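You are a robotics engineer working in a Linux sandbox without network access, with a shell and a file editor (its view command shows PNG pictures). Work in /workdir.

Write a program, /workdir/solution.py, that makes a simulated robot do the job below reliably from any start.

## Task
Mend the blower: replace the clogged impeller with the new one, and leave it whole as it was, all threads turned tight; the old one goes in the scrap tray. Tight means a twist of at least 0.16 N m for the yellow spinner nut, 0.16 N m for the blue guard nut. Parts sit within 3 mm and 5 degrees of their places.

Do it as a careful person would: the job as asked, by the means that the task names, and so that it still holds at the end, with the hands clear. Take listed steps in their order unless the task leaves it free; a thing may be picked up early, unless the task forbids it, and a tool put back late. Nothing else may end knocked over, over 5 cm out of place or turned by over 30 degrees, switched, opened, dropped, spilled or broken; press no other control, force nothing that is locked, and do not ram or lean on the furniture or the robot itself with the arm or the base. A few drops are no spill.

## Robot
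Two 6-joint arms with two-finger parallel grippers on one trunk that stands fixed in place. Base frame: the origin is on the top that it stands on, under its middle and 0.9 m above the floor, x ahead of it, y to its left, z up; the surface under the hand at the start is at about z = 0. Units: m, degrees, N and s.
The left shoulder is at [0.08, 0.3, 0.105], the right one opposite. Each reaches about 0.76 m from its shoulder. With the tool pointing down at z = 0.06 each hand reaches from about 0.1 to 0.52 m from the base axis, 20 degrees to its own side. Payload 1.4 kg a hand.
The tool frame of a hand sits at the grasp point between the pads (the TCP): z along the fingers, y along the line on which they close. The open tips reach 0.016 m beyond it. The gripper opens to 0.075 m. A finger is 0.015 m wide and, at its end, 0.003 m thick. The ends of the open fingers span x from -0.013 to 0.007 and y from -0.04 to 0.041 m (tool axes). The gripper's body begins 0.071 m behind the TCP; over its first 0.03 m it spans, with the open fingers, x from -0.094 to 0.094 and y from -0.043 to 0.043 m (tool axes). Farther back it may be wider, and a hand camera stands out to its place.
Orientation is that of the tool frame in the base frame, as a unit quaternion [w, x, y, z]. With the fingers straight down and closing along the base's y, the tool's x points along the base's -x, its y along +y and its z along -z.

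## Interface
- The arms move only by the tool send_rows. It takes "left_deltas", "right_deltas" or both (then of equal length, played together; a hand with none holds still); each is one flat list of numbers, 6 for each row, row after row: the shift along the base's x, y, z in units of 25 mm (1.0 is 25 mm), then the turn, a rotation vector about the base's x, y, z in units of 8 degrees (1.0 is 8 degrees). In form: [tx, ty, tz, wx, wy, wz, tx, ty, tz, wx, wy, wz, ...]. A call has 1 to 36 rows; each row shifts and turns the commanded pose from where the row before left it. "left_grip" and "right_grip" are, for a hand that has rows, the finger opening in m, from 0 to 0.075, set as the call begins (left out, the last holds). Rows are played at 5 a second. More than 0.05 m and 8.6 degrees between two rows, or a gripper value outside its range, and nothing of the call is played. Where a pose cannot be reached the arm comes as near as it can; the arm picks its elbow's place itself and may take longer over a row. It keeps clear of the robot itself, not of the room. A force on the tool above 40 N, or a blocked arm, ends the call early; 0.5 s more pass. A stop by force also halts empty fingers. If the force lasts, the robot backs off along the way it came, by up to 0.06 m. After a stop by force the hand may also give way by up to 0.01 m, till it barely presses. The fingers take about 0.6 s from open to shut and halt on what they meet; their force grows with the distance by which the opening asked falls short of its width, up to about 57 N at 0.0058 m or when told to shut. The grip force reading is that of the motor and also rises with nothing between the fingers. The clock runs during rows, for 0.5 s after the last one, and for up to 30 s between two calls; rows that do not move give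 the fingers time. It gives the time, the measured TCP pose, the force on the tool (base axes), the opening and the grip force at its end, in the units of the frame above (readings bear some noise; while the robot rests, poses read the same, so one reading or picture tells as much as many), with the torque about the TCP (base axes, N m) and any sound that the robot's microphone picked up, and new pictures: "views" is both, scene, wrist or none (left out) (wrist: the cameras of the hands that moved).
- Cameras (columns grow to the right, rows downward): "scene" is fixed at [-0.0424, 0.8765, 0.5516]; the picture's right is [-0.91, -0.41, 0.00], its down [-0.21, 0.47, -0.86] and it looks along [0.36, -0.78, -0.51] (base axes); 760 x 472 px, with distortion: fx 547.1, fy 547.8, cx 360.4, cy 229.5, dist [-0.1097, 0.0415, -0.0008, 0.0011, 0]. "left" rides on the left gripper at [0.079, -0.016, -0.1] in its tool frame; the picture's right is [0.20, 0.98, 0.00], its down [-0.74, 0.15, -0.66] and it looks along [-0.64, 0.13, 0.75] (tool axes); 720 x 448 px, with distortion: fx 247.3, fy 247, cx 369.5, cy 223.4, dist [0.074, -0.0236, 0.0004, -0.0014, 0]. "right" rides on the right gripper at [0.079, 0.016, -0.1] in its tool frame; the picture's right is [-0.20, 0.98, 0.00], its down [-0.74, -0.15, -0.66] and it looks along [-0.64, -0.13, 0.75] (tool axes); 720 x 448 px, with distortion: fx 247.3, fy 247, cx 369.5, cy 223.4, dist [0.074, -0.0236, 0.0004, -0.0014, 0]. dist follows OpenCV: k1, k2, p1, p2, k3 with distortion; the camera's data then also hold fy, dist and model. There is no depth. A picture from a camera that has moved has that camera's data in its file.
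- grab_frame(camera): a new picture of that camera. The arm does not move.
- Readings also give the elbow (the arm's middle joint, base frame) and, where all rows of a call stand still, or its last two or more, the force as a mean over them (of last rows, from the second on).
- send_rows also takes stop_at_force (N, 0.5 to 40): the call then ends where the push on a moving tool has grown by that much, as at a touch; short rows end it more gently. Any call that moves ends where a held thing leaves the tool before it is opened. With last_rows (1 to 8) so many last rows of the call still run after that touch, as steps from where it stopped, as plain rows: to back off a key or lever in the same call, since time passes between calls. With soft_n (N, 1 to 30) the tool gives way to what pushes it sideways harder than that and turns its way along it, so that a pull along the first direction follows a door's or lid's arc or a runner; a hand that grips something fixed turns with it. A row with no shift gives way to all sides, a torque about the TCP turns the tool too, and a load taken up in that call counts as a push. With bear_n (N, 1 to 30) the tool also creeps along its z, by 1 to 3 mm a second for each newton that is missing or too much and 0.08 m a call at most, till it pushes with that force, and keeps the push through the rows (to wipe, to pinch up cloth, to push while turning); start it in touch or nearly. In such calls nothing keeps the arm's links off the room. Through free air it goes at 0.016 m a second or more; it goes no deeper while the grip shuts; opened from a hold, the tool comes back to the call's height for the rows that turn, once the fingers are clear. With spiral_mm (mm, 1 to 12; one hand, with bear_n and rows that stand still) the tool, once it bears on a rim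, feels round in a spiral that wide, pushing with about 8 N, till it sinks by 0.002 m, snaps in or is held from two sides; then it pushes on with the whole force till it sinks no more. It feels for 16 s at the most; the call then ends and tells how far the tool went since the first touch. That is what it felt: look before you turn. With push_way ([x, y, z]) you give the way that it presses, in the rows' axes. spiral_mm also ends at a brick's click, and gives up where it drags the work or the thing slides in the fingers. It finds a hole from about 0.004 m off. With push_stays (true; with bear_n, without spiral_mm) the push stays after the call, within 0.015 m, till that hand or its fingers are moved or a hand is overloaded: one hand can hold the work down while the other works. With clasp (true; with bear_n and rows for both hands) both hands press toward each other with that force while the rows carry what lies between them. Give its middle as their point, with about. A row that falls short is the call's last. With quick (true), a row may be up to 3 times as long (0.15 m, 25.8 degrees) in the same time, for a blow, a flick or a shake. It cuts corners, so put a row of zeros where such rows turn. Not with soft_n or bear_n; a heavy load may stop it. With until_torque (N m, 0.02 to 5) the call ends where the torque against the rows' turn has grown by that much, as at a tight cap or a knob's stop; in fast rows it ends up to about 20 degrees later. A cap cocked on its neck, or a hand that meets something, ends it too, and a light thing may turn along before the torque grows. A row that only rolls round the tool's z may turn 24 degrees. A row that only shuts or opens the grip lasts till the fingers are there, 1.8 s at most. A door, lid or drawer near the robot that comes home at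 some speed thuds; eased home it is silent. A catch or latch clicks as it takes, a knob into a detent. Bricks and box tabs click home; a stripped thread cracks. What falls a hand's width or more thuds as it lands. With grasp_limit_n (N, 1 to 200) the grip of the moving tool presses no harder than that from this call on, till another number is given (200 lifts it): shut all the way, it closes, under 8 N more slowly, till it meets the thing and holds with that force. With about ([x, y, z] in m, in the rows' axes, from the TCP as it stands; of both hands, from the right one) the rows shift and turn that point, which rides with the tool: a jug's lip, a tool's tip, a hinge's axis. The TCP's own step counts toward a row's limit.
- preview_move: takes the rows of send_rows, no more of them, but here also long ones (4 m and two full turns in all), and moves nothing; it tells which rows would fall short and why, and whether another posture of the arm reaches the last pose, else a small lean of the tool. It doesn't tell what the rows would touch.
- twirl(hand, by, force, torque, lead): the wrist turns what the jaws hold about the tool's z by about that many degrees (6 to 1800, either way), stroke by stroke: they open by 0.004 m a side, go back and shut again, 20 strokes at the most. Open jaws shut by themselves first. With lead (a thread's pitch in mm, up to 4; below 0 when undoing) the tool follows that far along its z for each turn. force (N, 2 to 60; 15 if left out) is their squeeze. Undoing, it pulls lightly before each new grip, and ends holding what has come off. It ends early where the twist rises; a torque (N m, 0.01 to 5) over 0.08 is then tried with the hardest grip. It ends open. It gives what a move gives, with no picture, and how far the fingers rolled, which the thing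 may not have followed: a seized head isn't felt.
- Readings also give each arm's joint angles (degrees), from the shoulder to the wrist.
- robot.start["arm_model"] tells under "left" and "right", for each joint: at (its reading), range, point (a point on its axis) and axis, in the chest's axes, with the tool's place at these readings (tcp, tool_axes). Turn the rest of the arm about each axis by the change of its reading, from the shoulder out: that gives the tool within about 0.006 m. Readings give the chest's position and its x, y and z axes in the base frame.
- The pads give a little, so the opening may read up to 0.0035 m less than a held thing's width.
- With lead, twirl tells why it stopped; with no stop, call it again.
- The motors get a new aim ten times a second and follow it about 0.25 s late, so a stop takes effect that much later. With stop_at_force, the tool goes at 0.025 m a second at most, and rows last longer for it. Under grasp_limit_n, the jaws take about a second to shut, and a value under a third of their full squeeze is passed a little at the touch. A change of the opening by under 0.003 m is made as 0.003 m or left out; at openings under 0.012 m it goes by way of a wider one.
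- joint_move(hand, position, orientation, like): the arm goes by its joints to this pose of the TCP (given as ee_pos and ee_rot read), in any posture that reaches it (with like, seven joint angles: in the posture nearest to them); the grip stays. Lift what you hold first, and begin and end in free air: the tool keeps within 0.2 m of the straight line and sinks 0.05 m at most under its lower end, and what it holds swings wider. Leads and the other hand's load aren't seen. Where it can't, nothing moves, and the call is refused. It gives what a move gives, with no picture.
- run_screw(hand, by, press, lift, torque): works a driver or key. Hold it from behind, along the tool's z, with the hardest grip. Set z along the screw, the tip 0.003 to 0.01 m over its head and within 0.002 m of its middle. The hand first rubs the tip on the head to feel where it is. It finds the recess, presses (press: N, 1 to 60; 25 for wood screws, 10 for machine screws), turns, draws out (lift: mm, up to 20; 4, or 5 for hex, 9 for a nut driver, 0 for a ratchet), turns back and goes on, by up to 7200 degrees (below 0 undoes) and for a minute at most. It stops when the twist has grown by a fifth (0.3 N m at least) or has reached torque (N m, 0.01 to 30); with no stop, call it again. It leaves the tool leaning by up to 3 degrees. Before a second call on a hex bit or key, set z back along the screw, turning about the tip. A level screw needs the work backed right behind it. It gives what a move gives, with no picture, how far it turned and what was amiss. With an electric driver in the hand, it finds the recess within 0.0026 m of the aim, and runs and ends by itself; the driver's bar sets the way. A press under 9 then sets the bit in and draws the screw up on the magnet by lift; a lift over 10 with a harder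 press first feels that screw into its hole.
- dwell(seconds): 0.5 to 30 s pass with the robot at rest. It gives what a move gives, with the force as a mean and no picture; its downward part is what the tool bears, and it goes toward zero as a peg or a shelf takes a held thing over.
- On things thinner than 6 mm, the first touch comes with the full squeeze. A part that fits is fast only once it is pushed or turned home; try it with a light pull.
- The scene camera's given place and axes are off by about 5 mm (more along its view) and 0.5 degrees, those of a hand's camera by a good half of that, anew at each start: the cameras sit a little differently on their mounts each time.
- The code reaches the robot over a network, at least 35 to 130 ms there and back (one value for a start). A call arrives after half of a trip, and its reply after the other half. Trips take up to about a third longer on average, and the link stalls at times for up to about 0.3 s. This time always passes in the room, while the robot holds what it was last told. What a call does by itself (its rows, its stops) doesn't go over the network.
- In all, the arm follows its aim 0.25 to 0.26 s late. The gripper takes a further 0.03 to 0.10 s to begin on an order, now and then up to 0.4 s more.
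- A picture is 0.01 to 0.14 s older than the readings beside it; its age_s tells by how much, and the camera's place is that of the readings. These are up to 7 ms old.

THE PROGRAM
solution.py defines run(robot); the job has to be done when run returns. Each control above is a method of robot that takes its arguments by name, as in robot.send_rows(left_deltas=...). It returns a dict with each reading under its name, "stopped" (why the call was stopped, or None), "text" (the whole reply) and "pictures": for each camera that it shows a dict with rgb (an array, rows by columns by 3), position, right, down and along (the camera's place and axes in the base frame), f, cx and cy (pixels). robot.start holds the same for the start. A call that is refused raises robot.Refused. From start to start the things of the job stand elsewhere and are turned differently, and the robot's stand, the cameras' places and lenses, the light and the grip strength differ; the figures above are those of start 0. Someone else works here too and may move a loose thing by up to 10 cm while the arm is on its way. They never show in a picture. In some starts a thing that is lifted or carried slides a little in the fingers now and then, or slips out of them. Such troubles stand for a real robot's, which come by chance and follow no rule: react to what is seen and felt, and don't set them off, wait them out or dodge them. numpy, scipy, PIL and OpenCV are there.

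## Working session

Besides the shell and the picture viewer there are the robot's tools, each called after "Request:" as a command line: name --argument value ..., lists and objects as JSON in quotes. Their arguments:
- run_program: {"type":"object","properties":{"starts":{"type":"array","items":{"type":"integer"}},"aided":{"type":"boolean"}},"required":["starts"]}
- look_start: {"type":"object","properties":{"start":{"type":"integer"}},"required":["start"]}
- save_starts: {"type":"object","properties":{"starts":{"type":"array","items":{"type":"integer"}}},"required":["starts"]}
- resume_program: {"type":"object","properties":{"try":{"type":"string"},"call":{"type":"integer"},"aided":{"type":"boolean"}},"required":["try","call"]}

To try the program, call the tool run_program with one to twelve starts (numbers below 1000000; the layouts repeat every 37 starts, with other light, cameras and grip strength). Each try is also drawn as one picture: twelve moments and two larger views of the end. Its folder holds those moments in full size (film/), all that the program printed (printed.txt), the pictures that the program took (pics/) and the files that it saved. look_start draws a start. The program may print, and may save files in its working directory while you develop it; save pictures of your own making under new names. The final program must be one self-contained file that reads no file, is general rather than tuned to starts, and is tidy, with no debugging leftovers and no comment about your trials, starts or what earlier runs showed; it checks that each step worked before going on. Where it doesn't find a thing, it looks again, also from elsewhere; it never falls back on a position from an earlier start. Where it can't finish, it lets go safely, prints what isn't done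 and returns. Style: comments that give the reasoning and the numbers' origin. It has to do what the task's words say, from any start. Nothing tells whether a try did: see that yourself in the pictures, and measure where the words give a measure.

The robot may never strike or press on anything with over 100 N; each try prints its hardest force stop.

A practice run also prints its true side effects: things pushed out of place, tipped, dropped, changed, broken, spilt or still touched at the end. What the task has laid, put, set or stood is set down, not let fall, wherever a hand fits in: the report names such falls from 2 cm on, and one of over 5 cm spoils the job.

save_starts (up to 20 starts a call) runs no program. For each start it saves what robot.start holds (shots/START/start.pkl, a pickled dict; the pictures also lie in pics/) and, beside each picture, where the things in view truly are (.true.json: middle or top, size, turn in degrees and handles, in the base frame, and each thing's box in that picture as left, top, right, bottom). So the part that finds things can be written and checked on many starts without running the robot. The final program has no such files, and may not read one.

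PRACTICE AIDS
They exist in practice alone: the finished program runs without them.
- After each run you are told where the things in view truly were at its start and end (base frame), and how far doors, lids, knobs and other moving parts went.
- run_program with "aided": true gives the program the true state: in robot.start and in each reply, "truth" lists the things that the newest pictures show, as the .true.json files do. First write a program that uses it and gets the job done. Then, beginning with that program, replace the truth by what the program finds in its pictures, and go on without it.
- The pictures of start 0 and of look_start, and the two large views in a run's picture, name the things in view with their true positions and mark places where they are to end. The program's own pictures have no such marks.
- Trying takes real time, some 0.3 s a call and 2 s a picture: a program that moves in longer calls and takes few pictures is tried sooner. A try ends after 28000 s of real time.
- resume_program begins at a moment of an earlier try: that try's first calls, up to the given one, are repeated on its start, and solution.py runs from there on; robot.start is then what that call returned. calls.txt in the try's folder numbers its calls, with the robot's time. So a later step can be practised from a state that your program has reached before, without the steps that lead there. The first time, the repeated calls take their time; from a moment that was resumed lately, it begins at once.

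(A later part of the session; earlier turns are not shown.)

Request:
run_program --starts '[453,455,460,462,463,465,467,472,473,475,477,479]'

```text
start 453: the program ran to its end; ended at 1084 s after 531 calls; force stops 0; side effects: none; picture: runs/038_start453/film.png
truly, at the start (base frame, m): spare hood blower middle [0.389, 0.156, 0.064], turned -111.0 degrees; new impeller middle [0.202, 0.432, 0.026], turned 168.0 degrees; grey inlet guard middle [0.38, 0.159, 0.128], turned -111.0 degrees; yellow spinner nut middle [0.38, 0.159, 0.093], turned -111.0 degrees; blue guard nut middle [0.415, 0.251, 0.129], turned -111.0 degrees; blue guard nut middle [0.344, 0.068, 0.129], turned -111.0 degrees; clogged impeller middle [0.38, 0.159, 0.075], turned -111.0 degrees; scrap tray top [0.417, 0.443, 0.004], turned -91.0 degrees; new grease filter middle [0.39, -0.293, 0.004], its own corners [[0.212, -0.033, 0.005], [0.212, -0.555, 0.005], [0.569, -0.555, 0.005], [0.569, -0.032, 0.005]], 100% lying open; new carbon filter middle [0.378, -0.305, 0.002], its own corners [[0.199, -0.045, 0.002], [0.2, -0.567, 0.002], [0.557, -0.567, 0.002], [0.558, -0.044, 0.002]], 100% lying open; scrap tray middle [0.417, 0.443, 0.015], turned -91.0 degrees; scrubbing brush middle [0.665, -0.26, 0.042], turned -95.0 degrees; sponge middle [0.655, -0.393, 0.016]; washing-up liquid middle [0.68, -0.14, 0.113], turned -80.0 degrees; saucepan middle [0.635, 0.28, 0.067], turned -90.0 degrees; teaspoon middle [0.05, 0.12, 0.007], turned -86.0 degrees
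truly, at the end (base frame, m): spare hood blower middle [0.39, 0.155, 0.064], turned -112.0 degrees; new impeller middle [0.381, 0.16, 0.075], turned 61.0 degrees; grey inlet guard middle [0.381, 0.16, 0.128], turned -112.0 degrees; yellow spinner nut middle [0.381, 0.159, 0.093], turned 27.0 degrees; blue guard nut middle [0.417, 0.25, 0.129], turned -91.0 degrees; blue guard nut middle [0.344, 0.068, 0.129], turned -118.0 degrees; clogged impeller middle [0.414, 0.443, 0.03], turned -67.0 degrees; scrap tray top [0.417, 0.443, 0.004], turned -91.0 degrees; scrap tray middle [0.417, 0.443, 0.015], turned -91.0 degrees; new carbon filter middle [0.378, -0.305, 0.002], its own corners [[0.199, -0.045, 0.002], [0.2, -0.567, 0.002], [0.557, -0.567, 0.002], [0.558, -0.044, 0.002]], 100% lying open; new grease filter middle [0.39, -0.293, 0.004], its own corners [[0.212, -0.033, 0.005], [0.212, -0.555, 0.005], [0.569, -0.555, 0.005], [0.569, -0.032, 0.005]], 100% lying open
truly, parts that move: dial turns from 0 (shut) to 355 (open) degrees: 0 at the start, 0 to 0 on the way, 0 at the end
Done: find the blower
Done: find the new impeller and the scrap tray
Done: take off the first guard nut
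Done: take off the second guard nut
Done: take off the guard
Done: take off the spinner nut
Done: put the clogged impeller in the scrap tray
Done: fit the new impeller
Done: screw the spinner nut on tight
Done: fit the guard
Done: screw the first guard nut on tight
Done: screw the second guard nut on tight
Done: take the hands clear

start 455: the program ran to its end; ended at 1114 s after 516 calls; force stops 0; side effects: none; picture: runs/038_start455/film.png
truly, at the start (base frame, m): spare hood blower middle [0.335, -0.101, 0.064], turned -48.0 degrees; new impeller middle [0.151, 0.14, 0.026], turned -127.0 degrees; grey inlet guard middle [0.328, -0.108, 0.128], turned -48.0 degrees; yellow spinner nut middle [0.328, -0.108, 0.093], turned -48.0 degrees; blue guard nut middle [0.262, -0.035, 0.129], turned -48.0 degrees; blue guard nut middle [0.393, -0.181, 0.129], turned -48.0 degrees; clogged impeller middle [0.328, -0.108, 0.075], turned -48.0 degrees; scrap tray top [0.364, 0.201, 0.004], turned -96.0 degrees; scrap tray middle [0.364, 0.201, 0.015], turned -96.0 degrees; measuring jug middle [0.6, 0.31, 0.073], turned 110.0 degrees; washing-up liquid middle [0.63, -0.39, 0.113], turned -80.0 degrees; dial middle [0.65, -0.3, 0.048], turned to 0.0 degrees (shut 0.0, open 355.0); kitchen timer middle [0.65, -0.3, 0.017], turned -90.0 degrees; new grease filter middle [0.34, -0.543, 0.004], its own corners [[0.162, -0.283, 0.005], [0.162, -0.805, 0.005], [0.519, -0.805, 0.005], [0.519, -0.282, 0.005]], 100% lying open; saucepan middle [0.585, 0.03, 0.067], turned -90.0 degrees; new carbon filter middle [0.328, -0.555, 0.002], its own corners [[0.149, -0.295, 0.002], [0.15, -0.817, 0.002], [0.507, -0.817, 0.002], [0.508, -0.294, 0.002]], 100%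 lying open
truly, at the end (base frame, m): spare hood blower middle [0.336, -0.1, 0.064], turned -47.0 degrees; new impeller middle [0.329, -0.107, 0.075], turned -169.0 degrees; grey inlet guard middle [0.328, -0.107, 0.128], turned -47.0 degrees; yellow spinner nut middle [0.328, -0.107, 0.093], turned 89.0 degrees; blue guard nut middle [0.262, -0.035, 0.129], turned 141.0 degrees; blue guard nut middle [0.395, -0.179, 0.129], turned -65.0 degrees; clogged impeller middle [0.369, 0.198, 0.03], turned -21.0 degrees; scrap tray top [0.364, 0.201, 0.004], turned -96.0 degrees; new carbon filter middle [0.328, -0.555, 0.002], its own corners [[0.149, -0.295, 0.002], [0.15, -0.817, 0.002], [0.507, -0.817, 0.002], [0.508, -0.294, 0.002]], 100% lying open; new grease filter middle [0.34, -0.543, 0.004], its own corners [[0.162, -0.283, 0.005], [0.162, -0.805, 0.005], [0.519, -0.805, 0.005], [0.519, -0.282, 0.005]], 100% lying open
truly, parts that move: dial turns from 0 (shut) to 355 (open) degrees: 0 at the start, 0 to 0 on the way, 0 at the end
Done: find the blower
Done: find the new impeller and the scrap tray
Done: take off the first guard nut
Done: take off the second guard nut
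Setback: the guard left the fingers
Done: take off the guard
Done: take off the spinner nut
Done: put the clogged impeller in the scrap tray
Done: fit the new impeller
Done: screw the spinner nut on tight
Done: fit the guard
Done: screw the first guard nut on tight
Done: screw the second guard nut on tight
Done: take the hands clear

start 460: the program ran to its end; ended at 1109 s after 529 calls; force stops 0; side effects: none; picture: runs/038_start460/film.png
truly, at the start (base frame, m): spare hood blower middle [0.213, -0.097, 0.064], turned -88.0 degrees; new impeller middle [0.158, 0.112, 0.026], turned -57.0 degrees; grey inlet guard middle [0.203, -0.097, 0.128], turned -88.0 degrees; yellow spinner nut middle [0.203, -0.097, 0.093], turned -88.0 degrees; blue guard nut middle [0.199, 0.001, 0.129], turned -88.0 degrees; blue guard nut middle [0.206, -0.195, 0.129], turned -88.0 degrees; clogged impeller middle [0.203, -0.097, 0.075], turned -88.0 degrees; scrap tray top [0.383, 0.164, 0.004], turned -84.0 degrees; scrap tray middle [0.383, 0.164, 0.015], turned -84.0 degrees; measuring jug middle [0.6, 0.31, 0.073], turned 110.0 degrees; washing-up liquid middle [0.63, -0.39, 0.113], turned -80.0 degrees; dial middle [0.65, -0.3, 0.048], turned to 0.0 degrees (shut 0.0, open 355.0); kitchen timer middle [0.65, -0.3, 0.017], turned -90.0 degrees; new grease filter middle [0.34, -0.543, 0.004], its own corners [[0.162, -0.283, 0.005], [0.162, -0.805, 0.005], [0.519, -0.805, 0.005], [0.519, -0.282, 0.005]], 100% lying open; saucepan middle [0.585, 0.03, 0.067], turned -90.0 degrees; new carbon filter middle [0.328, -0.555, 0.002], its own corners [[0.149, -0.295, 0.002], [0.15, -0.817, 0.002], [0.507, -0.817, 0.002], [0.508, -0.294, 0.002]], 100%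 lying open
truly, at the end (base frame, m): spare hood blower middle [0.215, -0.097, 0.064], turned -88.0 degrees; new impeller middle [0.205, -0.098, 0.075], turned -59.0 degrees; grey inlet guard middle [0.205, -0.097, 0.128], turned -88.0 degrees; yellow spinner nut middle [0.204, -0.097, 0.093], turned 66.0 degrees; blue guard nut middle [0.201, 0.001, 0.129], turned -157.0 degrees; blue guard nut middle [0.207, -0.195, 0.129], turned 2.0 degrees; clogged impeller middle [0.387, 0.165, 0.03], turned -25.0 degrees; scrap tray top [0.383, 0.164, 0.004], turned -84.0 degrees; new carbon filter middle [0.328, -0.555, 0.002], its own corners [[0.149, -0.295, 0.002], [0.15, -0.817, 0.002], [0.507, -0.817, 0.002], [0.508, -0.294, 0.002]], 100% lying open; new grease filter middle [0.34, -0.543, 0.004], its own corners [[0.162, -0.283, 0.005], [0.162, -0.805, 0.005], [0.519, -0.805, 0.005], [0.519, -0.282, 0.005]], 100% lying open; top drawer unit drawer middle [0.107, -0.727, -0.122], slid to 0.0 (shut 0.0, open 0.475)
truly, parts that move: dial turns from 0 (shut) to 355 (open) degrees: 0 at the start, 0 to 0 on the way, 0 at the end; top drawer unit drawer slides from 0 (shut) to 475 (open) mm: 0 at the start, 0 to 0 on the way, 0 at the end; second drawer unit drawer slides from 0 (shut) to 475 (open) mm: 0 at the start, 0 to 0 on the way, 0 at the end
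Done: find the blower
Done: find the new impeller and the scrap tray
Done: take off the first guard nut
Done: take off the second guard nut
Done: take off the guard
Done: take off the spinner nut
Done: put the clogged impeller in the scrap tray
Done: fit the new impeller
Done: screw the spinner nut on tight
Done: fit the guard
Done: screw the first guard nut on tight
Done: screw the second guard nut on tight
Done: take the hands clear

start 462: the program ran to its end; ended at 1159 s after 546 calls; force stops 0; side effects: none; picture: runs/038_start462/film.png
truly, at the start (base frame, m): spare hood blower middle [0.298, 0.208, 0.064], turned -63.0 degrees; new impeller middle [0.157, 0.515, 0.026], turned 116.0 degrees; grey inlet guard middle [0.289, 0.203, 0.128], turned -63.0 degrees; yellow spinner nut middle [0.288, 0.203, 0.093], turned -63.0 degrees; blue guard nut middle [0.244, 0.291, 0.129], turned -63.0 degrees; blue guard nut middle [0.333, 0.116, 0.129], turned -63.0 degrees; clogged impeller middle [0.288, 0.203, 0.075], turned -63.0 degrees; scrap tray top [0.359, 0.508, 0.004], turned -89.0 degrees; new grease filter middle [0.34, -0.243, 0.004], its own corners [[0.162, 0.017, 0.005], [0.162, -0.505, 0.005], [0.519, -0.505, 0.005], [0.519, 0.018, 0.005]], 100% lying open; new carbon filter middle [0.328, -0.255, 0.002], its own corners [[0.149, 0.005, 0.002], [0.15, -0.517, 0.002], [0.507, -0.517, 0.002], [0.508, 0.006, 0.002]], 100% lying open; saucepan middle [0.585, 0.33, 0.067], turned -90.0 degrees; sponge middle [0.605, -0.343, 0.016]; scrap tray middle [0.359, 0.508, 0.015], turned -89.0 degrees; scrubbing brush middle [0.615, -0.21, 0.042], turned -95.0 degrees; washing-up liquid middle [0.63, -0.09, 0.113], turned -80.0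 degrees; measuring jug middle [0.6, 0.61, 0.073], turned 110.0 degrees
truly, at the end (base frame, m): spare hood blower middle [0.296, 0.21, 0.064], turned -63.0 degrees; new impeller middle [0.287, 0.205, 0.075], turned 27.0 degrees; grey inlet guard middle [0.287, 0.205, 0.128], turned -64.0 degrees; yellow spinner nut middle [0.287, 0.205, 0.093], turned -118.0 degrees; blue guard nut middle [0.243, 0.293, 0.129], turned -39.0 degrees; blue guard nut middle [0.331, 0.117, 0.129], turned -94.0 degrees; clogged impeller middle [0.36, 0.508, 0.03], turned -5.0 degrees; scrap tray top [0.36, 0.507, 0.004], turned -89.0 degrees; scrap tray middle [0.36, 0.507, 0.015], turned -89.0 degrees; new carbon filter middle [0.328, -0.255, 0.002], its own corners [[0.149, 0.005, 0.002], [0.15, -0.517, 0.002], [0.507, -0.517, 0.002], [0.508, 0.006, 0.002]], 100% lying open; new grease filter middle [0.34, -0.243, 0.004], its own corners [[0.162, 0.017, 0.005], [0.162, -0.505, 0.005], [0.519, -0.505, 0.005], [0.519, 0.018, 0.005]], 100% lying open
truly, parts that move: dial turns from 0 (shut) to 355 (open) degrees: 0 at the start, 0 to 0 on the way, 0 at the end
Done: find the blower
Done: find the new impeller and the scrap tray
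Done: take off the first guard nut
Done: take off the second guard nut
Done: take off the guard
Setback: the yellow nut did not come to rest where it should
Done: take off the spinner nut
Done: put the clogged impeller in the scrap tray
Done: fit the new impeller
Done: screw the spinner nut on tight
Done: fit the guard
Done: screw the first guard nut on tight
Setback: there is no way to grip the blue nut
Done: screw the second guard nut on tight
Done: take the hands clear

start 463: the program ran to its end; ended at 1120 s after 513 calls; force stops 0; side effects: none; picture: runs/038_start463/film.png
truly, at the start (base frame, m): spare hood blower middle [0.229, -0.076, 0.064], turned -87.0 degrees; new impeller middle [0.157, 0.163, 0.026], turned 87.0 degrees; grey inlet guard middle [0.219, -0.077, 0.128], turned -87.0 degrees; yellow spinner nut middle [0.219, -0.077, 0.093], turned -87.0 degrees; blue guard nut middle [0.214, 0.021, 0.129], turned -87.0 degrees; blue guard nut middle [0.224, -0.175, 0.129], turned -87.0 degrees; clogged impeller middle [0.219, -0.077, 0.075], turned -87.0 degrees; scrap tray top [0.341, 0.228, 0.004], turned -62.0 degrees; scrap tray middle [0.341, 0.228, 0.015], turned -62.0 degrees; measuring jug middle [0.6, 0.31, 0.073], turned 110.0 degrees; washing-up liquid middle [0.63, -0.39, 0.113], turned -80.0 degrees; dial middle [0.65, -0.3, 0.048], turned to 0.0 degrees (shut 0.0, open 355.0); kitchen timer middle [0.65, -0.3, 0.017], turned -90.0 degrees; new grease filter middle [0.34, -0.543, 0.004], its own corners [[0.162, -0.283, 0.005], [0.162, -0.805, 0.005], [0.519, -0.805, 0.005], [0.519, -0.282, 0.005]], 100% lying open; saucepan middle [0.585, 0.03, 0.067], turned -90.0 degrees; new carbon filter middle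 [0.328, -0.555, 0.002], its own corners [[0.149, -0.295, 0.002], [0.15, -0.817, 0.002], [0.507, -0.817, 0.002], [0.508, -0.294, 0.002]], 100% lying open
truly, at the end (base frame, m): spare hood blower middle [0.23, -0.077, 0.064], turned -87.0 degrees; new impeller middle [0.22, -0.078, 0.075], turned 64.0 degrees; grey inlet guard middle [0.22, -0.078, 0.128], turned -87.0 degrees; yellow spinner nut middle [0.219, -0.078, 0.093], turned 114.0 degrees; blue guard nut middle [0.214, 0.02, 0.129], turned -135.0 degrees; blue guard nut middle [0.224, -0.176, 0.129], turned -13.0 degrees; clogged impeller middle [0.337, 0.231, 0.03], turned -13.0 degrees; scrap tray top [0.341, 0.228, 0.004], turned -62.0 degrees; new carbon filter middle [0.328, -0.555, 0.002], its own corners [[0.149, -0.295, 0.002], [0.15, -0.817, 0.002], [0.507, -0.817, 0.002], [0.508, -0.294, 0.002]], 100% lying open; new grease filter middle [0.34, -0.543, 0.004], its own corners [[0.162, -0.283, 0.005], [0.162, -0.805, 0.005], [0.519, -0.805, 0.005], [0.519, -0.282, 0.005]], 100% lying open; top drawer unit drawer middle [0.107, -0.727, -0.122], slid to 0.0 (shut 0.0, open 0.475)
truly, parts that move: dial turns from 0 (shut) to 355 (open) degrees: 0 at the start, 0 to 0 on the way, 0 at the end; top drawer unit drawer slides from 0 (shut) to 475 (open) mm: 0 at the start, 0 to 0 on the way, 0 at the end; second drawer unit drawer slides from 0 (shut) to 475 (open) mm: 0 at the start, 0 to 0 on the way, 0 at the end
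Done: find the blower
Done: find the new impeller and the scrap tray
Done: take off the first guard nut
Done: take off the second guard nut
Done: take off the guard
Done: take off the spinner nut
Done: put the clogged impeller in the scrap tray
Done: fit the new impeller
Done: screw the spinner nut on tight
Done: fit the guard
Done: screw the first guard nut on tight
Done: screw the second guard nut on tight
Done: take the hands clear

start 465: the program ran to its end; ended at 341 s after 135 calls; force stops 0; side effects: none; picture: runs/038_start465/film.png
truly, at the start (base frame, m): spare hood blower middle [0.327, -0.126, 0.064], turned -55.0 degrees; new impeller middle [0.159, 0.145, 0.026], turned 11.0 degrees; grey inlet guard middle [0.318, -0.132, 0.128], turned -55.0 degrees; yellow spinner nut middle [0.318, -0.132, 0.093], turned -55.0 degrees; blue guard nut middle [0.263, -0.051, 0.129], turned -55.0 degrees; blue guard nut middle [0.374, -0.213, 0.129], turned -55.0 degrees; clogged impeller middle [0.318, -0.132, 0.075], turned -55.0 degrees; scrap tray top [0.343, 0.139, 0.004], turned -110.0 degrees; scrap tray middle [0.343, 0.139, 0.015], turned -110.0 degrees; measuring jug middle [0.6, 0.31, 0.073], turned 110.0 degrees; washing-up liquid middle [0.63, -0.39, 0.113], turned -80.0 degrees; dial middle [0.65, -0.3, 0.048], turned to 0.0 degrees (shut 0.0, open 355.0); kitchen timer middle [0.65, -0.3, 0.017], turned -90.0 degrees; new grease filter middle [0.34, -0.543, 0.004], its own corners [[0.162, -0.283, 0.005], [0.162, -0.805, 0.005], [0.519, -0.805, 0.005], [0.519, -0.282, 0.005]], 100% lying open; saucepan middle [0.585, 0.03, 0.067], turned -90.0 degrees; new carbon filter middle [0.328, -0.555, 0.002], its own corners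 [[0.149, -0.295, 0.002], [0.15, -0.817, 0.002], [0.507, -0.817, 0.002], [0.508, -0.294, 0.002]], 100% lying open
truly, at the end (base frame, m): spare hood blower middle [0.328, -0.126, 0.064], turned -56.0 degrees; new impeller middle [0.159, 0.145, 0.026], turned 11.0 degrees; grey inlet guard middle [0.324, -0.145, 0.14], turned -57.0 degrees; yellow spinner nut middle [0.319, -0.132, 0.093], turned -56.0 degrees; blue guard nut middle [0.071, -0.105, 0.008], turned -112.0 degrees; blue guard nut middle [0.079, -0.546, 0.008], turned 161.0 degrees; clogged impeller middle [0.319, -0.132, 0.075], turned -56.0 degrees; scrap tray top [0.343, 0.139, 0.004], turned -110.0 degrees; new carbon filter middle [0.328, -0.555, 0.002], its own corners [[0.149, -0.295, 0.002], [0.15, -0.817, 0.002], [0.507, -0.817, 0.002], [0.508, -0.294, 0.002]], 100% lying open; new grease filter middle [0.34, -0.543, 0.004], its own corners [[0.162, -0.283, 0.005], [0.162, -0.805, 0.005], [0.519, -0.805, 0.005], [0.519, -0.282, 0.005]], 100% lying open
truly, parts that move: dial turns from 0 (shut) to 355 (open) degrees: 0 at the start, 0 to 0 on the way, 0 at the end
Done: find the blower
Done: find the new impeller and the scrap tray
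Done: take off the first guard nut
Done: take off the second guard nut
Setback: there is no room on the counter for the guard
Setback: there is no room on the counter for the guard
Setback: there is no room on the counter for the guard
Setback: there is no room on the counter for the guard
Setback: there is no room on the counter for the guard
Setback: there is no room on the counter for the guard
Setback: there is no room on the counter for the guard
Setback: there is no room on the counter for the guard
Not done: take off the guard; take off the spinner nut; put the clogged impeller in the scrap tray; fit the new impeller; screw the spinner nut on tight; fit the guard; screw the first guard nut on tight; screw the second guard nut on tight; take the hands clear

start 467: the program ran to its end; ended at 1118 s after 501 calls; force stops 0; side effects: none; picture: runs/038_start467/film.png
truly, at the start (base frame, m): spare hood blower middle [0.388, -0.129, 0.064], turned -101.0 degrees; new impeller middle [0.207, 0.143, 0.026], turned -142.0 degrees; grey inlet guard middle [0.378, -0.127, 0.128], turned -101.0 degrees; yellow spinner nut middle [0.378, -0.127, 0.093], turned -101.0 degrees; blue guard nut middle [0.397, -0.031, 0.129], turned -101.0 degrees; blue guard nut middle [0.359, -0.223, 0.129], turned -101.0 degrees; clogged impeller middle [0.378, -0.127, 0.075], turned -101.0 degrees; scrap tray top [0.402, 0.128, 0.004], turned -116.0 degrees; scrap tray middle [0.402, 0.128, 0.015], turned -116.0 degrees; measuring jug middle [0.65, 0.31, 0.073], turned 110.0 degrees; new grease filter middle [0.39, -0.543, 0.004], its own corners [[0.212, -0.283, 0.005], [0.212, -0.805, 0.005], [0.569, -0.805, 0.005], [0.569, -0.282, 0.005]], 100%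 lying open; new carbon filter middle [0.378, -0.555, 0.002], its own corners [[0.199, -0.295, 0.002], [0.2, -0.817, 0.002], [0.557, -0.817, 0.002], [0.558, -0.294, 0.002]], 100% lying open; washing-up liquid middle [0.68, -0.39, 0.113], turned -80.0 degrees; dial middle [0.7, -0.3, 0.048], turned to 0.0 degrees (shut 0.0, open 355.0); kitchen timer middle [0.7, -0.3, 0.017], turned -90.0 degrees; saucepan middle [0.635, 0.03, 0.067], turned -90.0 degrees
truly, at the end (base frame, m): spare hood blower middle [0.385, -0.13, 0.064], turned -100.0 degrees; new impeller middle [0.375, -0.128, 0.075], turned 176.0 degrees; grey inlet guard middle [0.375, -0.129, 0.128], turned -100.0 degrees; yellow spinner nut middle [0.375, -0.128, 0.093], turned -56.0 degrees; blue guard nut middle [0.392, -0.032, 0.129], turned -51.0 degrees; blue guard nut middle [0.358, -0.225, 0.129], turned -25.0 degrees; clogged impeller middle [0.398, 0.122, 0.03], turned -78.0 degrees; scrap tray top [0.402, 0.128, 0.004], turned -116.0 degrees; new carbon filter middle [0.378, -0.555, 0.002], its own corners [[0.199, -0.295, 0.002], [0.2, -0.817, 0.002], [0.557, -0.817, 0.002], [0.558, -0.294, 0.002]], 100% lying open; new grease filter middle [0.39, -0.543, 0.004], its own corners [[0.212, -0.283, 0.005], [0.212, -0.805, 0.005], [0.569, -0.805, 0.005], [0.569, -0.282, 0.005]], 100% lying open
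truly, parts that move: dial turns from 0 (shut) to 355 (open) degrees: 0 at the start, 0 to 0 on the way, 0 at the end
Done: find the blower
Done: find the new impeller and the scrap tray
Done: take off the first guard nut
Done: take off the second guard nut
Done: take off the guard
Done: take off the spinner nut
Done: put the clogged impeller in the scrap tray
Done: fit the new impeller
Done: screw the spinner nut on tight
Done: fit the guard
Done: screw the first guard nut on tight
Done: screw the second guard nut on tight
Done: take the hands clear

start 472: the program ran to its end; ended at 1017 s after 491 calls; force stops 0; side effects: none; picture: runs/038_start472/film.png
truly, at the start (base frame, m): spare hood blower middle [0.301, -0.119, 0.064], turned -48.0 degrees; new impeller middle [0.18, 0.17, 0.026], turned 132.0 degrees; grey inlet guard middle [0.293, -0.126, 0.128], turned -48.0 degrees; yellow spinner nut middle [0.293, -0.126, 0.093], turned -48.0 degrees; blue guard nut middle [0.227, -0.053, 0.129], turned -48.0 degrees; blue guard nut middle [0.359, -0.198, 0.129], turned -48.0 degrees; clogged impeller middle [0.293, -0.126, 0.075], turned -48.0 degrees; scrap tray top [0.381, 0.154, 0.004], turned -64.0 degrees; scrap tray middle [0.381, 0.154, 0.015], turned -64.0 degrees; measuring jug middle [0.65, 0.31, 0.073], turned 110.0 degrees; new grease filter middle [0.39, -0.543, 0.004], its own corners [[0.212, -0.283, 0.005], [0.212, -0.805, 0.005], [0.569, -0.805, 0.005], [0.569, -0.282, 0.005]], 100% lying open; new carbon filter middle [0.378, -0.555, 0.002], its own corners [[0.199, -0.295, 0.002], [0.2, -0.817, 0.002], [0.557, -0.817, 0.002], [0.558, -0.294, 0.002]], 100% lying open; washing-up liquid middle [0.68, -0.39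, 0.113], turned -80.0 degrees; dial middle [0.7, -0.3, 0.048], turned to 0.0 degrees (shut 0.0, open 355.0); kitchen timer middle [0.7, -0.3, 0.017], turned -90.0 degrees; saucepan middle [0.635, 0.03, 0.067], turned -90.0 degrees
truly, at the end (base frame, m): spare hood blower middle [0.301, -0.119, 0.064], turned -48.0 degrees; new impeller middle [0.294, -0.126, 0.075], turned 93.0 degrees; grey inlet guard middle [0.294, -0.127, 0.128], turned -47.0 degrees; yellow spinner nut middle [0.294, -0.126, 0.093], turned -31.0 degrees; blue guard nut middle [0.228, -0.054, 0.129], turned -14.0 degrees; blue guard nut middle [0.36, -0.199, 0.129], turned -45.0 degrees; clogged impeller middle [0.367, 0.147, 0.03], turned -29.0 degrees; scrap tray top [0.381, 0.154, 0.004], turned -64.0 degrees; new carbon filter middle [0.378, -0.555, 0.002], its own corners [[0.199, -0.295, 0.002], [0.2, -0.817, 0.002], [0.557, -0.817, 0.002], [0.558, -0.294, 0.002]], 100% lying open; new grease filter middle [0.39, -0.543, 0.004], its own corners [[0.212, -0.283, 0.005], [0.212, -0.805, 0.005], [0.569, -0.805, 0.005], [0.569, -0.282, 0.005]], 100% lying open
truly, parts that move: dial turns from 0 (shut) to 355 (open) degrees: 0 at the start, 0 to 0 on the way, 0 at the end
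Done: find the blower
Done: find the new impeller and the scrap tray
Done: take off the first guard nut
Done: take off the second guard nut
Done: take off the guard
Done: take off the spinner nut
Done: put the clogged impeller in the scrap tray
Done: fit the new impeller
Done: screw the spinner nut on tight
Done: fit the guard
Done: screw the first guard nut on tight
Done: screw the second guard nut on tight
Done: take the hands clear

start 473: the program ran to its end; ended at 1198 s after 600 calls; force stops 0; side effects: none; picture: runs/038_start473/film.png
truly, at the start (base frame, m): spare hood blower middle [0.266, -0.103, 0.064], turned -100.0 degrees; new impeller middle [0.177, 0.179, 0.026], turned -80.0 degrees; grey inlet guard middle [0.256, -0.101, 0.128], turned -100.0 degrees; yellow spinner nut middle [0.256, -0.101, 0.093], turned -100.0 degrees; blue guard nut middle [0.273, -0.004, 0.129], turned -100.0 degrees; blue guard nut middle [0.239, -0.197, 0.129], turned -100.0 degrees; clogged impeller middle [0.256, -0.101, 0.075], turned -100.0 degrees; scrap tray top [0.368, 0.162, 0.004], turned -68.0 degrees; scrap tray middle [0.368, 0.162, 0.015], turned -68.0 degrees; measuring jug middle [0.6, 0.31, 0.073], turned 110.0 degrees; washing-up liquid middle [0.63, -0.39, 0.113], turned -80.0 degrees; dial middle [0.65, -0.3, 0.048], turned to 0.0 degrees (shut 0.0, open 355.0); kitchen timer middle [0.65, -0.3, 0.017], turned -90.0 degrees; new grease filter middle [0.34, -0.543, 0.004], its own corners [[0.162, -0.283, 0.005], [0.162, -0.805, 0.005], [0.519, -0.805, 0.005], [0.519, -0.282, 0.005]], 100% lying open; saucepan middle [0.585, 0.03, 0.067], turned -90.0 degrees; new carbon filter middle [0.328, -0.555, 0.002], its own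 corners [[0.149, -0.295, 0.002], [0.15, -0.817, 0.002], [0.507, -0.817, 0.002], [0.508, -0.294, 0.002]], 100% lying open
truly, at the end (base frame, m): spare hood blower middle [0.269, -0.102, 0.064], turned -101.0 degrees; new impeller middle [0.259, -0.1, 0.075], turned -112.0 degrees; grey inlet guard middle [0.26, -0.1, 0.128], turned -101.0 degrees; yellow spinner nut middle [0.259, -0.1, 0.093], turned 147.0 degrees; blue guard nut middle [0.278, -0.004, 0.129], turned -70.0 degrees; blue guard nut middle [0.24, -0.196, 0.129], turned -109.0 degrees; clogged impeller middle [0.376, 0.166, 0.03], turned -31.0 degrees; scrap tray top [0.368, 0.162, 0.004], turned -68.0 degrees; new carbon filter middle [0.328, -0.555, 0.002], its own corners [[0.149, -0.295, 0.002], [0.15, -0.817, 0.002], [0.507, -0.817, 0.002], [0.508, -0.294, 0.002]], 100% lying open; new grease filter middle [0.34, -0.543, 0.004], its own corners [[0.162, -0.283, 0.005], [0.162, -0.805, 0.005], [0.519, -0.805, 0.005], [0.519, -0.282, 0.005]], 100% lying open
truly, parts that move: dial turns from 0 (shut) to 355 (open) degrees: 0 at the start, 0 to 0 on the way, 0 at the end
Done: find the blower
Done: find the new impeller and the scrap tray
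Done: take off the first guard nut
Done: take off the second guard nut
Done: take off the guard
Done: take off the spinner nut
Done: put the clogged impeller in the scrap tray
Setback: the new impeller left the fingers
Done: fit the new impeller
Done: screw the spinner nut on tight
Done: fit the guard
Done: screw the first guard nut on tight
Done: screw the second guard nut on tight
Done: take the hands clear

start 475: the program ran to its end; ended at 1055 s after 536 calls; force stops 0; side effects: none; picture: runs/038_start475/film.png
truly, at the start (base frame, m): spare hood blower middle [0.405, 0.156, 0.064], turned -82.0 degrees; new impeller middle [0.201, 0.456, 0.026], turned 19.0 degrees; grey inlet guard middle [0.395, 0.154, 0.128], turned -82.0 degrees; yellow spinner nut middle [0.395, 0.154, 0.093], turned -82.0 degrees; blue guard nut middle [0.381, 0.251, 0.129], turned -82.0 degrees; blue guard nut middle [0.409, 0.057, 0.129], turned -82.0 degrees; clogged impeller middle [0.395, 0.154, 0.075], turned -82.0 degrees; scrap tray top [0.43, 0.445, 0.004], turned -80.0 degrees; new grease filter middle [0.39, -0.293, 0.004], its own corners [[0.212, -0.033, 0.005], [0.212, -0.555, 0.005], [0.569, -0.555, 0.005], [0.569, -0.032, 0.005]], 100% lying open; new carbon filter middle [0.378, -0.305, 0.002], its own corners [[0.199, -0.045, 0.002], [0.2, -0.567, 0.002], [0.557, -0.567, 0.002], [0.558, -0.044, 0.002]], 100% lying open; scrap tray middle [0.43, 0.445, 0.015], turned -80.0 degrees; scrubbing brush middle [0.665, -0.26, 0.042], turned -95.0 degrees; sponge middle [0.655, -0.393, 0.016]; washing-up liquid middle [0.68, -0.14, 0.113], turned -80.0 degrees; saucepan middle [0.635, 0.28, 0.067], turned -90.0 degrees; teaspoon middle [0.05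, 0.12, 0.007], turned -86.0 degrees
truly, at the end (base frame, m): spare hood blower middle [0.405, 0.156, 0.064], turned -83.0 degrees; new impeller middle [0.394, 0.154, 0.075], turned -53.0 degrees; grey inlet guard middle [0.395, 0.155, 0.128], turned -83.0 degrees; yellow spinner nut middle [0.395, 0.154, 0.093], turned 30.0 degrees; blue guard nut middle [0.382, 0.251, 0.129], turned -1.0 degrees; blue guard nut middle [0.407, 0.057, 0.129], turned 4.0 degrees; clogged impeller middle [0.427, 0.445, 0.03], turned -37.0 degrees; scrap tray middle [0.43, 0.445, 0.015], turned -80.0 degrees; new carbon filter middle [0.378, -0.305, 0.002], its own corners [[0.199, -0.045, 0.002], [0.2, -0.567, 0.002], [0.557, -0.567, 0.002], [0.558, -0.044, 0.002]], 100% lying open; new grease filter middle [0.39, -0.293, 0.004], its own corners [[0.212, -0.033, 0.005], [0.212, -0.555, 0.005], [0.569, -0.555, 0.005], [0.569, -0.032, 0.005]], 100% lying open
truly, parts that move: dial turns from 0 (shut) to 355 (open) degrees: 0 at the start, 0 to 0 on the way, 0 at the end
Done: find the blower
Done: find the new impeller and the scrap tray
Done: take off the first guard nut
Done: take off the second guard nut
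Done: take off the guard
Done: take off the spinner nut
Done: put the clogged impeller in the scrap tray
Done: fit the new impeller
Done: screw the spinner nut on tight
Done: fit the guard
Done: screw the first guard nut on tight
Done: screw the second guard nut on tight
Done: take the hands clear

start 477: the program ran to its end; ended at 1094 s after 524 calls; force stops 0; side effects: none; picture: runs/038_start477/film.png
truly, at the start (base frame, m): spare hood blower middle [0.254, -0.129, 0.064], turned -78.0 degrees; new impeller middle [0.134, 0.138, 0.026], turned -35.0 degrees; grey inlet guard middle [0.244, -0.131, 0.128], turned -78.0 degrees; yellow spinner nut middle [0.244, -0.131, 0.093], turned -78.0 degrees; blue guard nut middle [0.223, -0.036, 0.129], turned -78.0 degrees; blue guard nut middle [0.265, -0.227, 0.129], turned -76.0 degrees; clogged impeller middle [0.244, -0.131, 0.075], turned -78.0 degrees; scrap tray top [0.344, 0.158, 0.004], turned -62.0 degrees; scrap tray middle [0.344, 0.158, 0.015], turned -62.0 degrees; measuring jug middle [0.6, 0.31, 0.073], turned 110.0 degrees; washing-up liquid middle [0.63, -0.39, 0.113], turned -80.0 degrees; dial middle [0.65, -0.3, 0.048], turned to 0.0 degrees (shut 0.0, open 355.0); kitchen timer middle [0.65, -0.3, 0.017], turned -90.0 degrees; new grease filter middle [0.34, -0.543, 0.004], its own corners [[0.162, -0.283, 0.005], [0.162, -0.805, 0.005], [0.519, -0.805, 0.005], [0.519, -0.282, 0.005]], 100% lying open; saucepan middle [0.585, 0.03, 0.067], turned -90.0 degrees; new carbon filter middle [0.328, -0.555, 0.002], its own corners [[0.149, -0.295, 0.002], [0.15, -0.817, 0.002], [0.507, -0.817, 0.002], [0.508, -0.294, 0.002]], 100% lying open
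truly, at the end (base frame, m): spare hood blower middle [0.256, -0.13, 0.064], turned -78.0 degrees; new impeller middle [0.246, -0.132, 0.075], turned -72.0 degrees; grey inlet guard middle [0.246, -0.133, 0.128], turned -77.0 degrees; yellow spinner nut middle [0.246, -0.132, 0.093], turned 52.0 degrees; blue guard nut middle [0.225, -0.037, 0.129], turned 116.0 degrees; blue guard nut middle [0.267, -0.228, 0.129], turned -53.0 degrees; clogged impeller middle [0.345, 0.157, 0.03], turned -59.0 degrees; scrap tray top [0.344, 0.158, 0.004], turned -62.0 degrees; new carbon filter middle [0.329, -0.556, 0.002], its own corners [[0.151, -0.295, 0.002], [0.149, -0.817, 0.002], [0.506, -0.819, 0.002], [0.51, -0.296, 0.002]], 100% lying open; new grease filter middle [0.341, -0.544, 0.004], its own corners [[0.164, -0.283, 0.005], [0.161, -0.805, 0.005], [0.518, -0.807, 0.005], [0.522, -0.284, 0.005]], 100% lying open
truly, parts that move: dial turns from 0 (shut) to 355 (open) degrees: 0 at the start, 0 to 0 on the way, 0 at the end
Done: find the blower
Done: find the new impeller and the scrap tray
Done: take off the first guard nut
Done: take off the second guard nut
Done: take off the guard
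Done: take off the spinner nut
Done: put the clogged impeller in the scrap tray
Done: fit the new impeller
Done: screw the spinner nut on tight
Done: fit the guard
Done: screw the first guard nut on tight
Done: screw the second guard nut on tight
Done: take the hands clear

start 479: the program ran to its end; ended at 1095 s after 549 calls; force stops 0; side effects: none; picture: runs/038_start479/film.png
truly, at the start (base frame, m): spare hood blower middle [0.302, 0.126, 0.064], turned -54.0 degrees; new impeller middle [0.202, 0.437, 0.026], turned 121.0 degrees; grey inlet guard middle [0.294, 0.12, 0.128], turned -54.0 degrees; yellow spinner nut middle [0.294, 0.12, 0.093], turned -54.0 degrees; blue guard nut middle [0.236, 0.2, 0.129], turned -54.0 degrees; blue guard nut middle [0.351, 0.04, 0.129], turned -54.0 degrees; clogged impeller middle [0.294, 0.12, 0.075], turned -54.0 degrees; scrap tray top [0.399, 0.447, 0.004], turned -73.0 degrees; new grease filter middle [0.39, -0.293, 0.004], its own corners [[0.212, -0.033, 0.005], [0.212, -0.555, 0.005], [0.569, -0.555, 0.005], [0.569, -0.032, 0.005]], 100% lying open; new carbon filter middle [0.378, -0.305, 0.002], its own corners [[0.199, -0.045, 0.002], [0.2, -0.567, 0.002], [0.557, -0.567, 0.002], [0.558, -0.044, 0.002]], 100% lying open; scrap tray middle [0.399, 0.447, 0.015], turned -73.0 degrees; saucepan middle [0.635, 0.28, 0.067], turned -90.0 degrees; scrubbing brush middle [0.665, -0.26, 0.042], turned -95.0 degrees; sponge middle [0.655, -0.393, 0.016]; washing-up liquid middle [0.68, -0.14, 0.113], turned -80.0 degrees; measuring jug middle [0.65, 0.56, 0.073], turned 110.0 degrees
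truly, at the end (base frame, m): spare hood blower middle [0.301, 0.127, 0.064], turned -54.0 degrees; new impeller middle [0.293, 0.121, 0.075], turned 25.0 degrees; grey inlet guard middle [0.292, 0.12, 0.128], turned -55.0 degrees; yellow spinner nut middle [0.292, 0.121, 0.093], turned 133.0 degrees; blue guard nut middle [0.235, 0.2, 0.129], turned -126.0 degrees; blue guard nut middle [0.349, 0.041, 0.129], turned -150.0 degrees; clogged impeller middle [0.392, 0.447, 0.03], turned -13.0 degrees; scrap tray top [0.399, 0.448, 0.004], turned -73.0 degrees; top drawer unit drawer middle [0.157, -0.477, -0.122], slid to 0.0 (shut 0.0, open 0.475); scrap tray middle [0.399, 0.448, 0.015], turned -73.0 degrees; new carbon filter middle [0.378, -0.305, 0.002], its own corners [[0.199, -0.045, 0.002], [0.2, -0.567, 0.002], [0.557, -0.567, 0.002], [0.558, -0.044, 0.002]], 100% lying open; new grease filter middle [0.39, -0.293, 0.004], its own corners [[0.212, -0.033, 0.005], [0.212, -0.555, 0.005], [0.569, -0.555, 0.005], [0.569, -0.032, 0.005]], 100% lying open
truly, parts that move: top drawer unit drawer slides from 0 (shut) to 475 (open) mm: 0 at the start, 0 to 0 on the way, 0 at the end; dial turns from 0 (shut) to 355 (open) degrees: 0 at the start, 0 to 0 on the way, 0 at the end
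Done: find the blower
Done: find the new impeller and the scrap tray
Done: take off the first guard nut
Done: take off the second guard nut
Done: take off the guard
Done: take off the spinner nut
Done: put the clogged impeller in the scrap tray
Done: fit the new impeller
Done: screw the spinner nut on tight
Done: fit the guard
Done: screw the first guard nut on tight
Done: screw the second guard nut on tight
Done: take the hands clear
```

```bash
cd /workdir; md5sum solution.py; cp solution.py dev/bak6/final_038.py; ls runs/038_start465 runs/038_start465/pics | head -60 | tr '\n' ' '; echo; tail -22 runs/038_start465/calls.txt | tr '\n' ';'; echo; cat dev/dbg.py | head -120
```

```text
45b14eed9d8d1b65754542d0517ecd80  solution.py
runs/038_start465: calls.txt film film.png pics printed.txt solution.py  runs/038_start465/pics: 000_left.json 000_left.png 000_right.json 000_right.png 000_scene.json 000_scene.png 001_left.json 001_left.png 002_right.json 002_right.png 003_left.json 003_left.png 007_right.json 007_right.png 010_right.json 010_right.png 012_right.json 012_right.png 014_right.json 014_right.png 015_right.json 015_right.png 018_right.json 018_right.png 019_right.json 019_right.png 021_right.json 021_right.png 023_right.json 023_right.png 025_right.json 025_right.png 029_right.json 029_right.png 032_right.json 032_right.png 033_right.json 033_right.png 037_right.json 037_right.png 042_right.json 042_right.png 045_right.json 045_right.png 048_right.json 048_right.png 051_right.json 051_right.png 054_right.json 054_right.png 057_right.json 
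114 315.5 s send_rows;115 316.8 s send_rows;116 318.0 s send_rows;117 319.2 s send_rows;118 320.2 s send_rows;119 321.2 s send_rows;120 322.2 s send_rows;121 323.1 s send_rows;122 324.1 s send_rows;123 325.1 s send_rows;124 326.1 s send_rows;125 327.1 s send_rows;126 328.1 s send_rows;127 329.1 s send_rows;128 330.1 s send_rows;129 331.1 s send_rows;130 332.0 s send_rows;131 332.8 s send_rows;132 333.8 s send_rows;133 334.8 s send_rows;134 336.0 s send_rows;135 341.2 s send_rows;


# ======== dev harness
import pickle, traceback, time, zlib, base64
LOG = []
NOTES = open('notes.txt', 'w')
np.set_printoptions(linewidth=250, suppress=True, precision=4)
BASE = [0]
def say(*a):
    print('#%d t=%.0f' % (len(LOG) - 1 + BASE[0], LOG[-1]['clock']), *a, file=NOTES, flush=True)
def pack(r):
    r = dict(r); r['pictures'] = {k: {**v, 'rgb': cv2.imencode('.png', v['rgb'])[1]} for k, v in r.get('pictures', {}).items()}
    return r
class Rec:
    def __init__(s, robot):
        s.robot = robot; s.start = robot.start; s.Refused = robot.Refused; LOG.append(pack(robot.start))
    def __getattr__(s, name):
        def f(**k):
            r = getattr(s.robot, name)(**k); e = pack(r); e['call'] = (name, k); LOG.append(e); return r
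        return f
def extra(r):
    std = ('clock', 'left_', 'right_', 'chest', 'left joints', 'right joints', 'truth', 'stops so far')
    return ' | '.join(l for l in r.get('text', '').split('\n') if l and not l.startswith(std))
MM = [1000, 1000, 1000, 1, 1, 1]
def v1(v): return '[' + ' '.join('%.1f' % x for x in v) + ']'
def truth(r, name): return [t for t in r.get('truth', []) if name in t['name'] and 'centre' in t]
def caller():
    import sys
    f, n = sys._getframe(2), []
    while f and len(n) < 3:
        c = f.f_code.co_name
        if c not in ('send', 'note', 'f', 'w', 'run', 'attempt', 'look', 'line', 'swing', '<lambda>'): n.append(c)
        f = f.f_back
    return '<'.join(n[:2])
_note = Arm.note
def note(s, reply):
    _note(s, reply)
    LOG[-1]['dbg'] = dict(side=s.side, q=s.q, sent=getattr(s, 'sent', None), aim=getattr(s, 'aim', None), bias=s.bias, errors=s.errors, mount=s.mount, pose=s.pose(), tcp=s.tcp, held=s.held if s.load else None, load=s.load and s.load.name)
    if hasattr(s, 'aim'):
        a = s; say(caller(), a.side[0], v1(a.pose()[:3, 3] * 1000), 'y%.0f l%.0f' % (heading(a.pose()), np.degrees(np.arccos(min(1, -a.pose()[2, 2])))), 'miss', v1(gap(a.pose(), a.pose(a.aim)) * MM), 'F', v1(a.force), 'Mz %.2f' % a.moment[2], 'w%.1f' % (a.width * 1000), 'P' if a.picture else '', extra(a.reply))
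Arm.note = note
def wrapm(cls, name, after):
    g = getattr(cls, name)
    def w(s, *a, **k):
        r = g(s, *a, **k); after(s, r, *a, **k); return r
    setattr(cls, name, w)
LAST = [0, 0, np.zeros(6)]
_fit = fit_view
def fit_view(pic, M, prior, *a, **k):
    r = _fit(pic, M, prior, *a, **k); LAST[:] = r[2], r[3], gap(r[0], prior); return r
def last(s): return 'share %.2f n %d ' % tuple(LAST[:2]) + v1(LAST[2] * MM)
def o1(s, T, arm, model, slot, *a, **k):
    LOG[-1].setdefault('fits', []).append((model, T, s.x.copy(), slot))
    say('     obs', 'ok' if T is not None else 'FAIL', last(s), v1(s.x[slot] * [1000, 1000, 1, 1000]))
wrapm(Survey, 'observe', o1)
wrapm(Survey, 'observe_fingers', lambda s, r, arm: say('     fingers', r, last(s), 'err', v1(arm.errors * ([1] * 6 + [1000] * 6 + [1] * 3))))
def tr(j, thing, P):
    name = {'blower': 'yellow' if j.yellow.fitted else 'spare', 'blue nut': 'blue', 'yellow nut': 'yellow', 'guard': 'inlet'}.get(thing.name, thing.name)
    t = truth(j.arm.reply, name)
    if not t or P is None: return ''
    t = min(t, key=lambda t: norm(np.array(t['centre'][:2]) - P[:2, 3]))
    c = apply(P, (0, 0, t['size'][2] / 2)) if name != 'spare' else apply(P, (0, .0105, .064))
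    return 'est-truth ' + v1((c - t['centre']) * 1000) + ' yaw %.0f/%.0f tilt %s' % (heading(P), t['yaw'], t['tilt'])
wrapm(Job, 'spot', lambda j, r, thing, *a: say('     spot', thing.name, None if r[0] is None else v1(np.r_[r[0][:2, 3] * 1000, heading(r[0])]), '%.2f' % r[1], tr(j, thing, r[0])))
wrapm(Job, 'spot_astray', lambda j, r, thing: say('     astray', thing.name, lie(r[0]), '%.2f' % r[1], tr(j, thing, r[0])))
def lie(r): return None if r is None else v1(np.r_[r[:3, 3] * 1000, tilt(r), pointing(r)])
wrapm(Job, 'follow', lambda j, r, p: say('     astray follow', r, lie(p.place), tr(j, p, p.place)))
wrapm(Job, 'watch', lambda j, r, thing, **k: say('     watch', thing.name, r, tr(j, j.blower if thing.fitted else thing, (j.blower if thing.fitted else thing).place)))
def o2(j, r):
    a = j.arm; P = a.pose() @ a.held; LOG[-1]['held'] = a.held
    say('     held', last(j.survey), 'to seat', v1(gap(P, j.survey.where(Survey.BLOWER) @ a.load.seat) * MM), 'tilt %.1f' % np.degrees(np.arccos(min(1, P[2, 2]))), tr(j, a.load, P))
wrapm(Job, 'see_held', o2)
wrapm(Job, 'is_free', lambda j, r, nut: say('     is_free', r, 'rise %.2f' % (nut.rise * 1000)))
def freeze(job):
    keep = [(a.robot, a.reply, a.picture) for a in job.arms]
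    for a in job.arms: a.robot = a.reply = a.picture = None
    fl, job.failures = job.failures, None
    class P(pickle.Pickler):
        def persistent_id(s, o):
            if isinstance(o, type) and o.__name__ in globals() and o is globals()[o.__name__] and o.__module__ == Job.__module__: return o.__name__
            if isinstance(o, np.ndarray): return next((n for n in ('NUT', 'GUARD', 'IMPELLER', 'TRAY') if globals()[n] is o), None)
    import io; f = io.BytesIO(); P(f).dump(job)
    for a, k in zip(job.arms, keep): a.robot, a.reply, a.picture = k
    job.failures = fl
    return zlib.compress(f.getvalue())
def thaw(data, robot):
    class U(pickle.Unpickler):
        def persistent_load(s, n): return globals()[n]
    import io; job = U(io.BytesIO(zlib.decompress(data))).load()
    for a in job.arms: a.robot = robot; a.reply = robot.start
    job.failures = Setback, robot.Refused
    return job
STATE = []
JOB = []
def mark(job, i, name=None):
    JOB[:] = job, i
    open(name or 'state_%02d.bin' % i, 'wb').write(pickle.dumps((i, len(LOG) - 1 + BASE[0], freeze(job))))
def hook(job, i): pass
_print = print
def print(*a, **k):
    if 'file' not in k and a and a[0] == 'Setback:':
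        say('!!!!! SETBACK', a[1], '|', '<'.join(f.name for f in traceback.extract_tb(a[1].__traceback__)[::-1][:5])); a = (*a, '#%d' % (len(LOG) - 1 + BASE[0]))
        mark(*JOB, 'state_c%03d.bin' % (len(LOG) - 1 + BASE[0]))
    _print(*a, **k)
def run(robot):
    i = -1
    try:
        robot = Rec(robot); first = 0
        if STATE:
            cands = [(a, b, thaw(c, robot)) for a, b, c in (pickle.loads(base64.b64decode(s)) for s in STATE)]
            first, BASE[0], job = min(cands, key=lambda c: sum(norm(a.tcp[:3, 3] - robot.start[a.side + '_ee_pos']) for a in c[2].arms))
        else: job = Job(robot)
        for i, (what, f) in list(enumerate(job.steps()))[first:]:
            mark(job, i); say('=====', i, what)
            if hook(job, i): break
            if not job.attempt(f):
                print('NOT DONE', what); job.give_up(); break
        say('===== end'); print('ended at step', i, LOG[-1]['clock'])
    except Exception: say(traceback.format_exc()); print('step', i, traceback.format_exc()[-150:])
    finally: pickle.dump(LOG, open('log.pkl', 'wb'))
```

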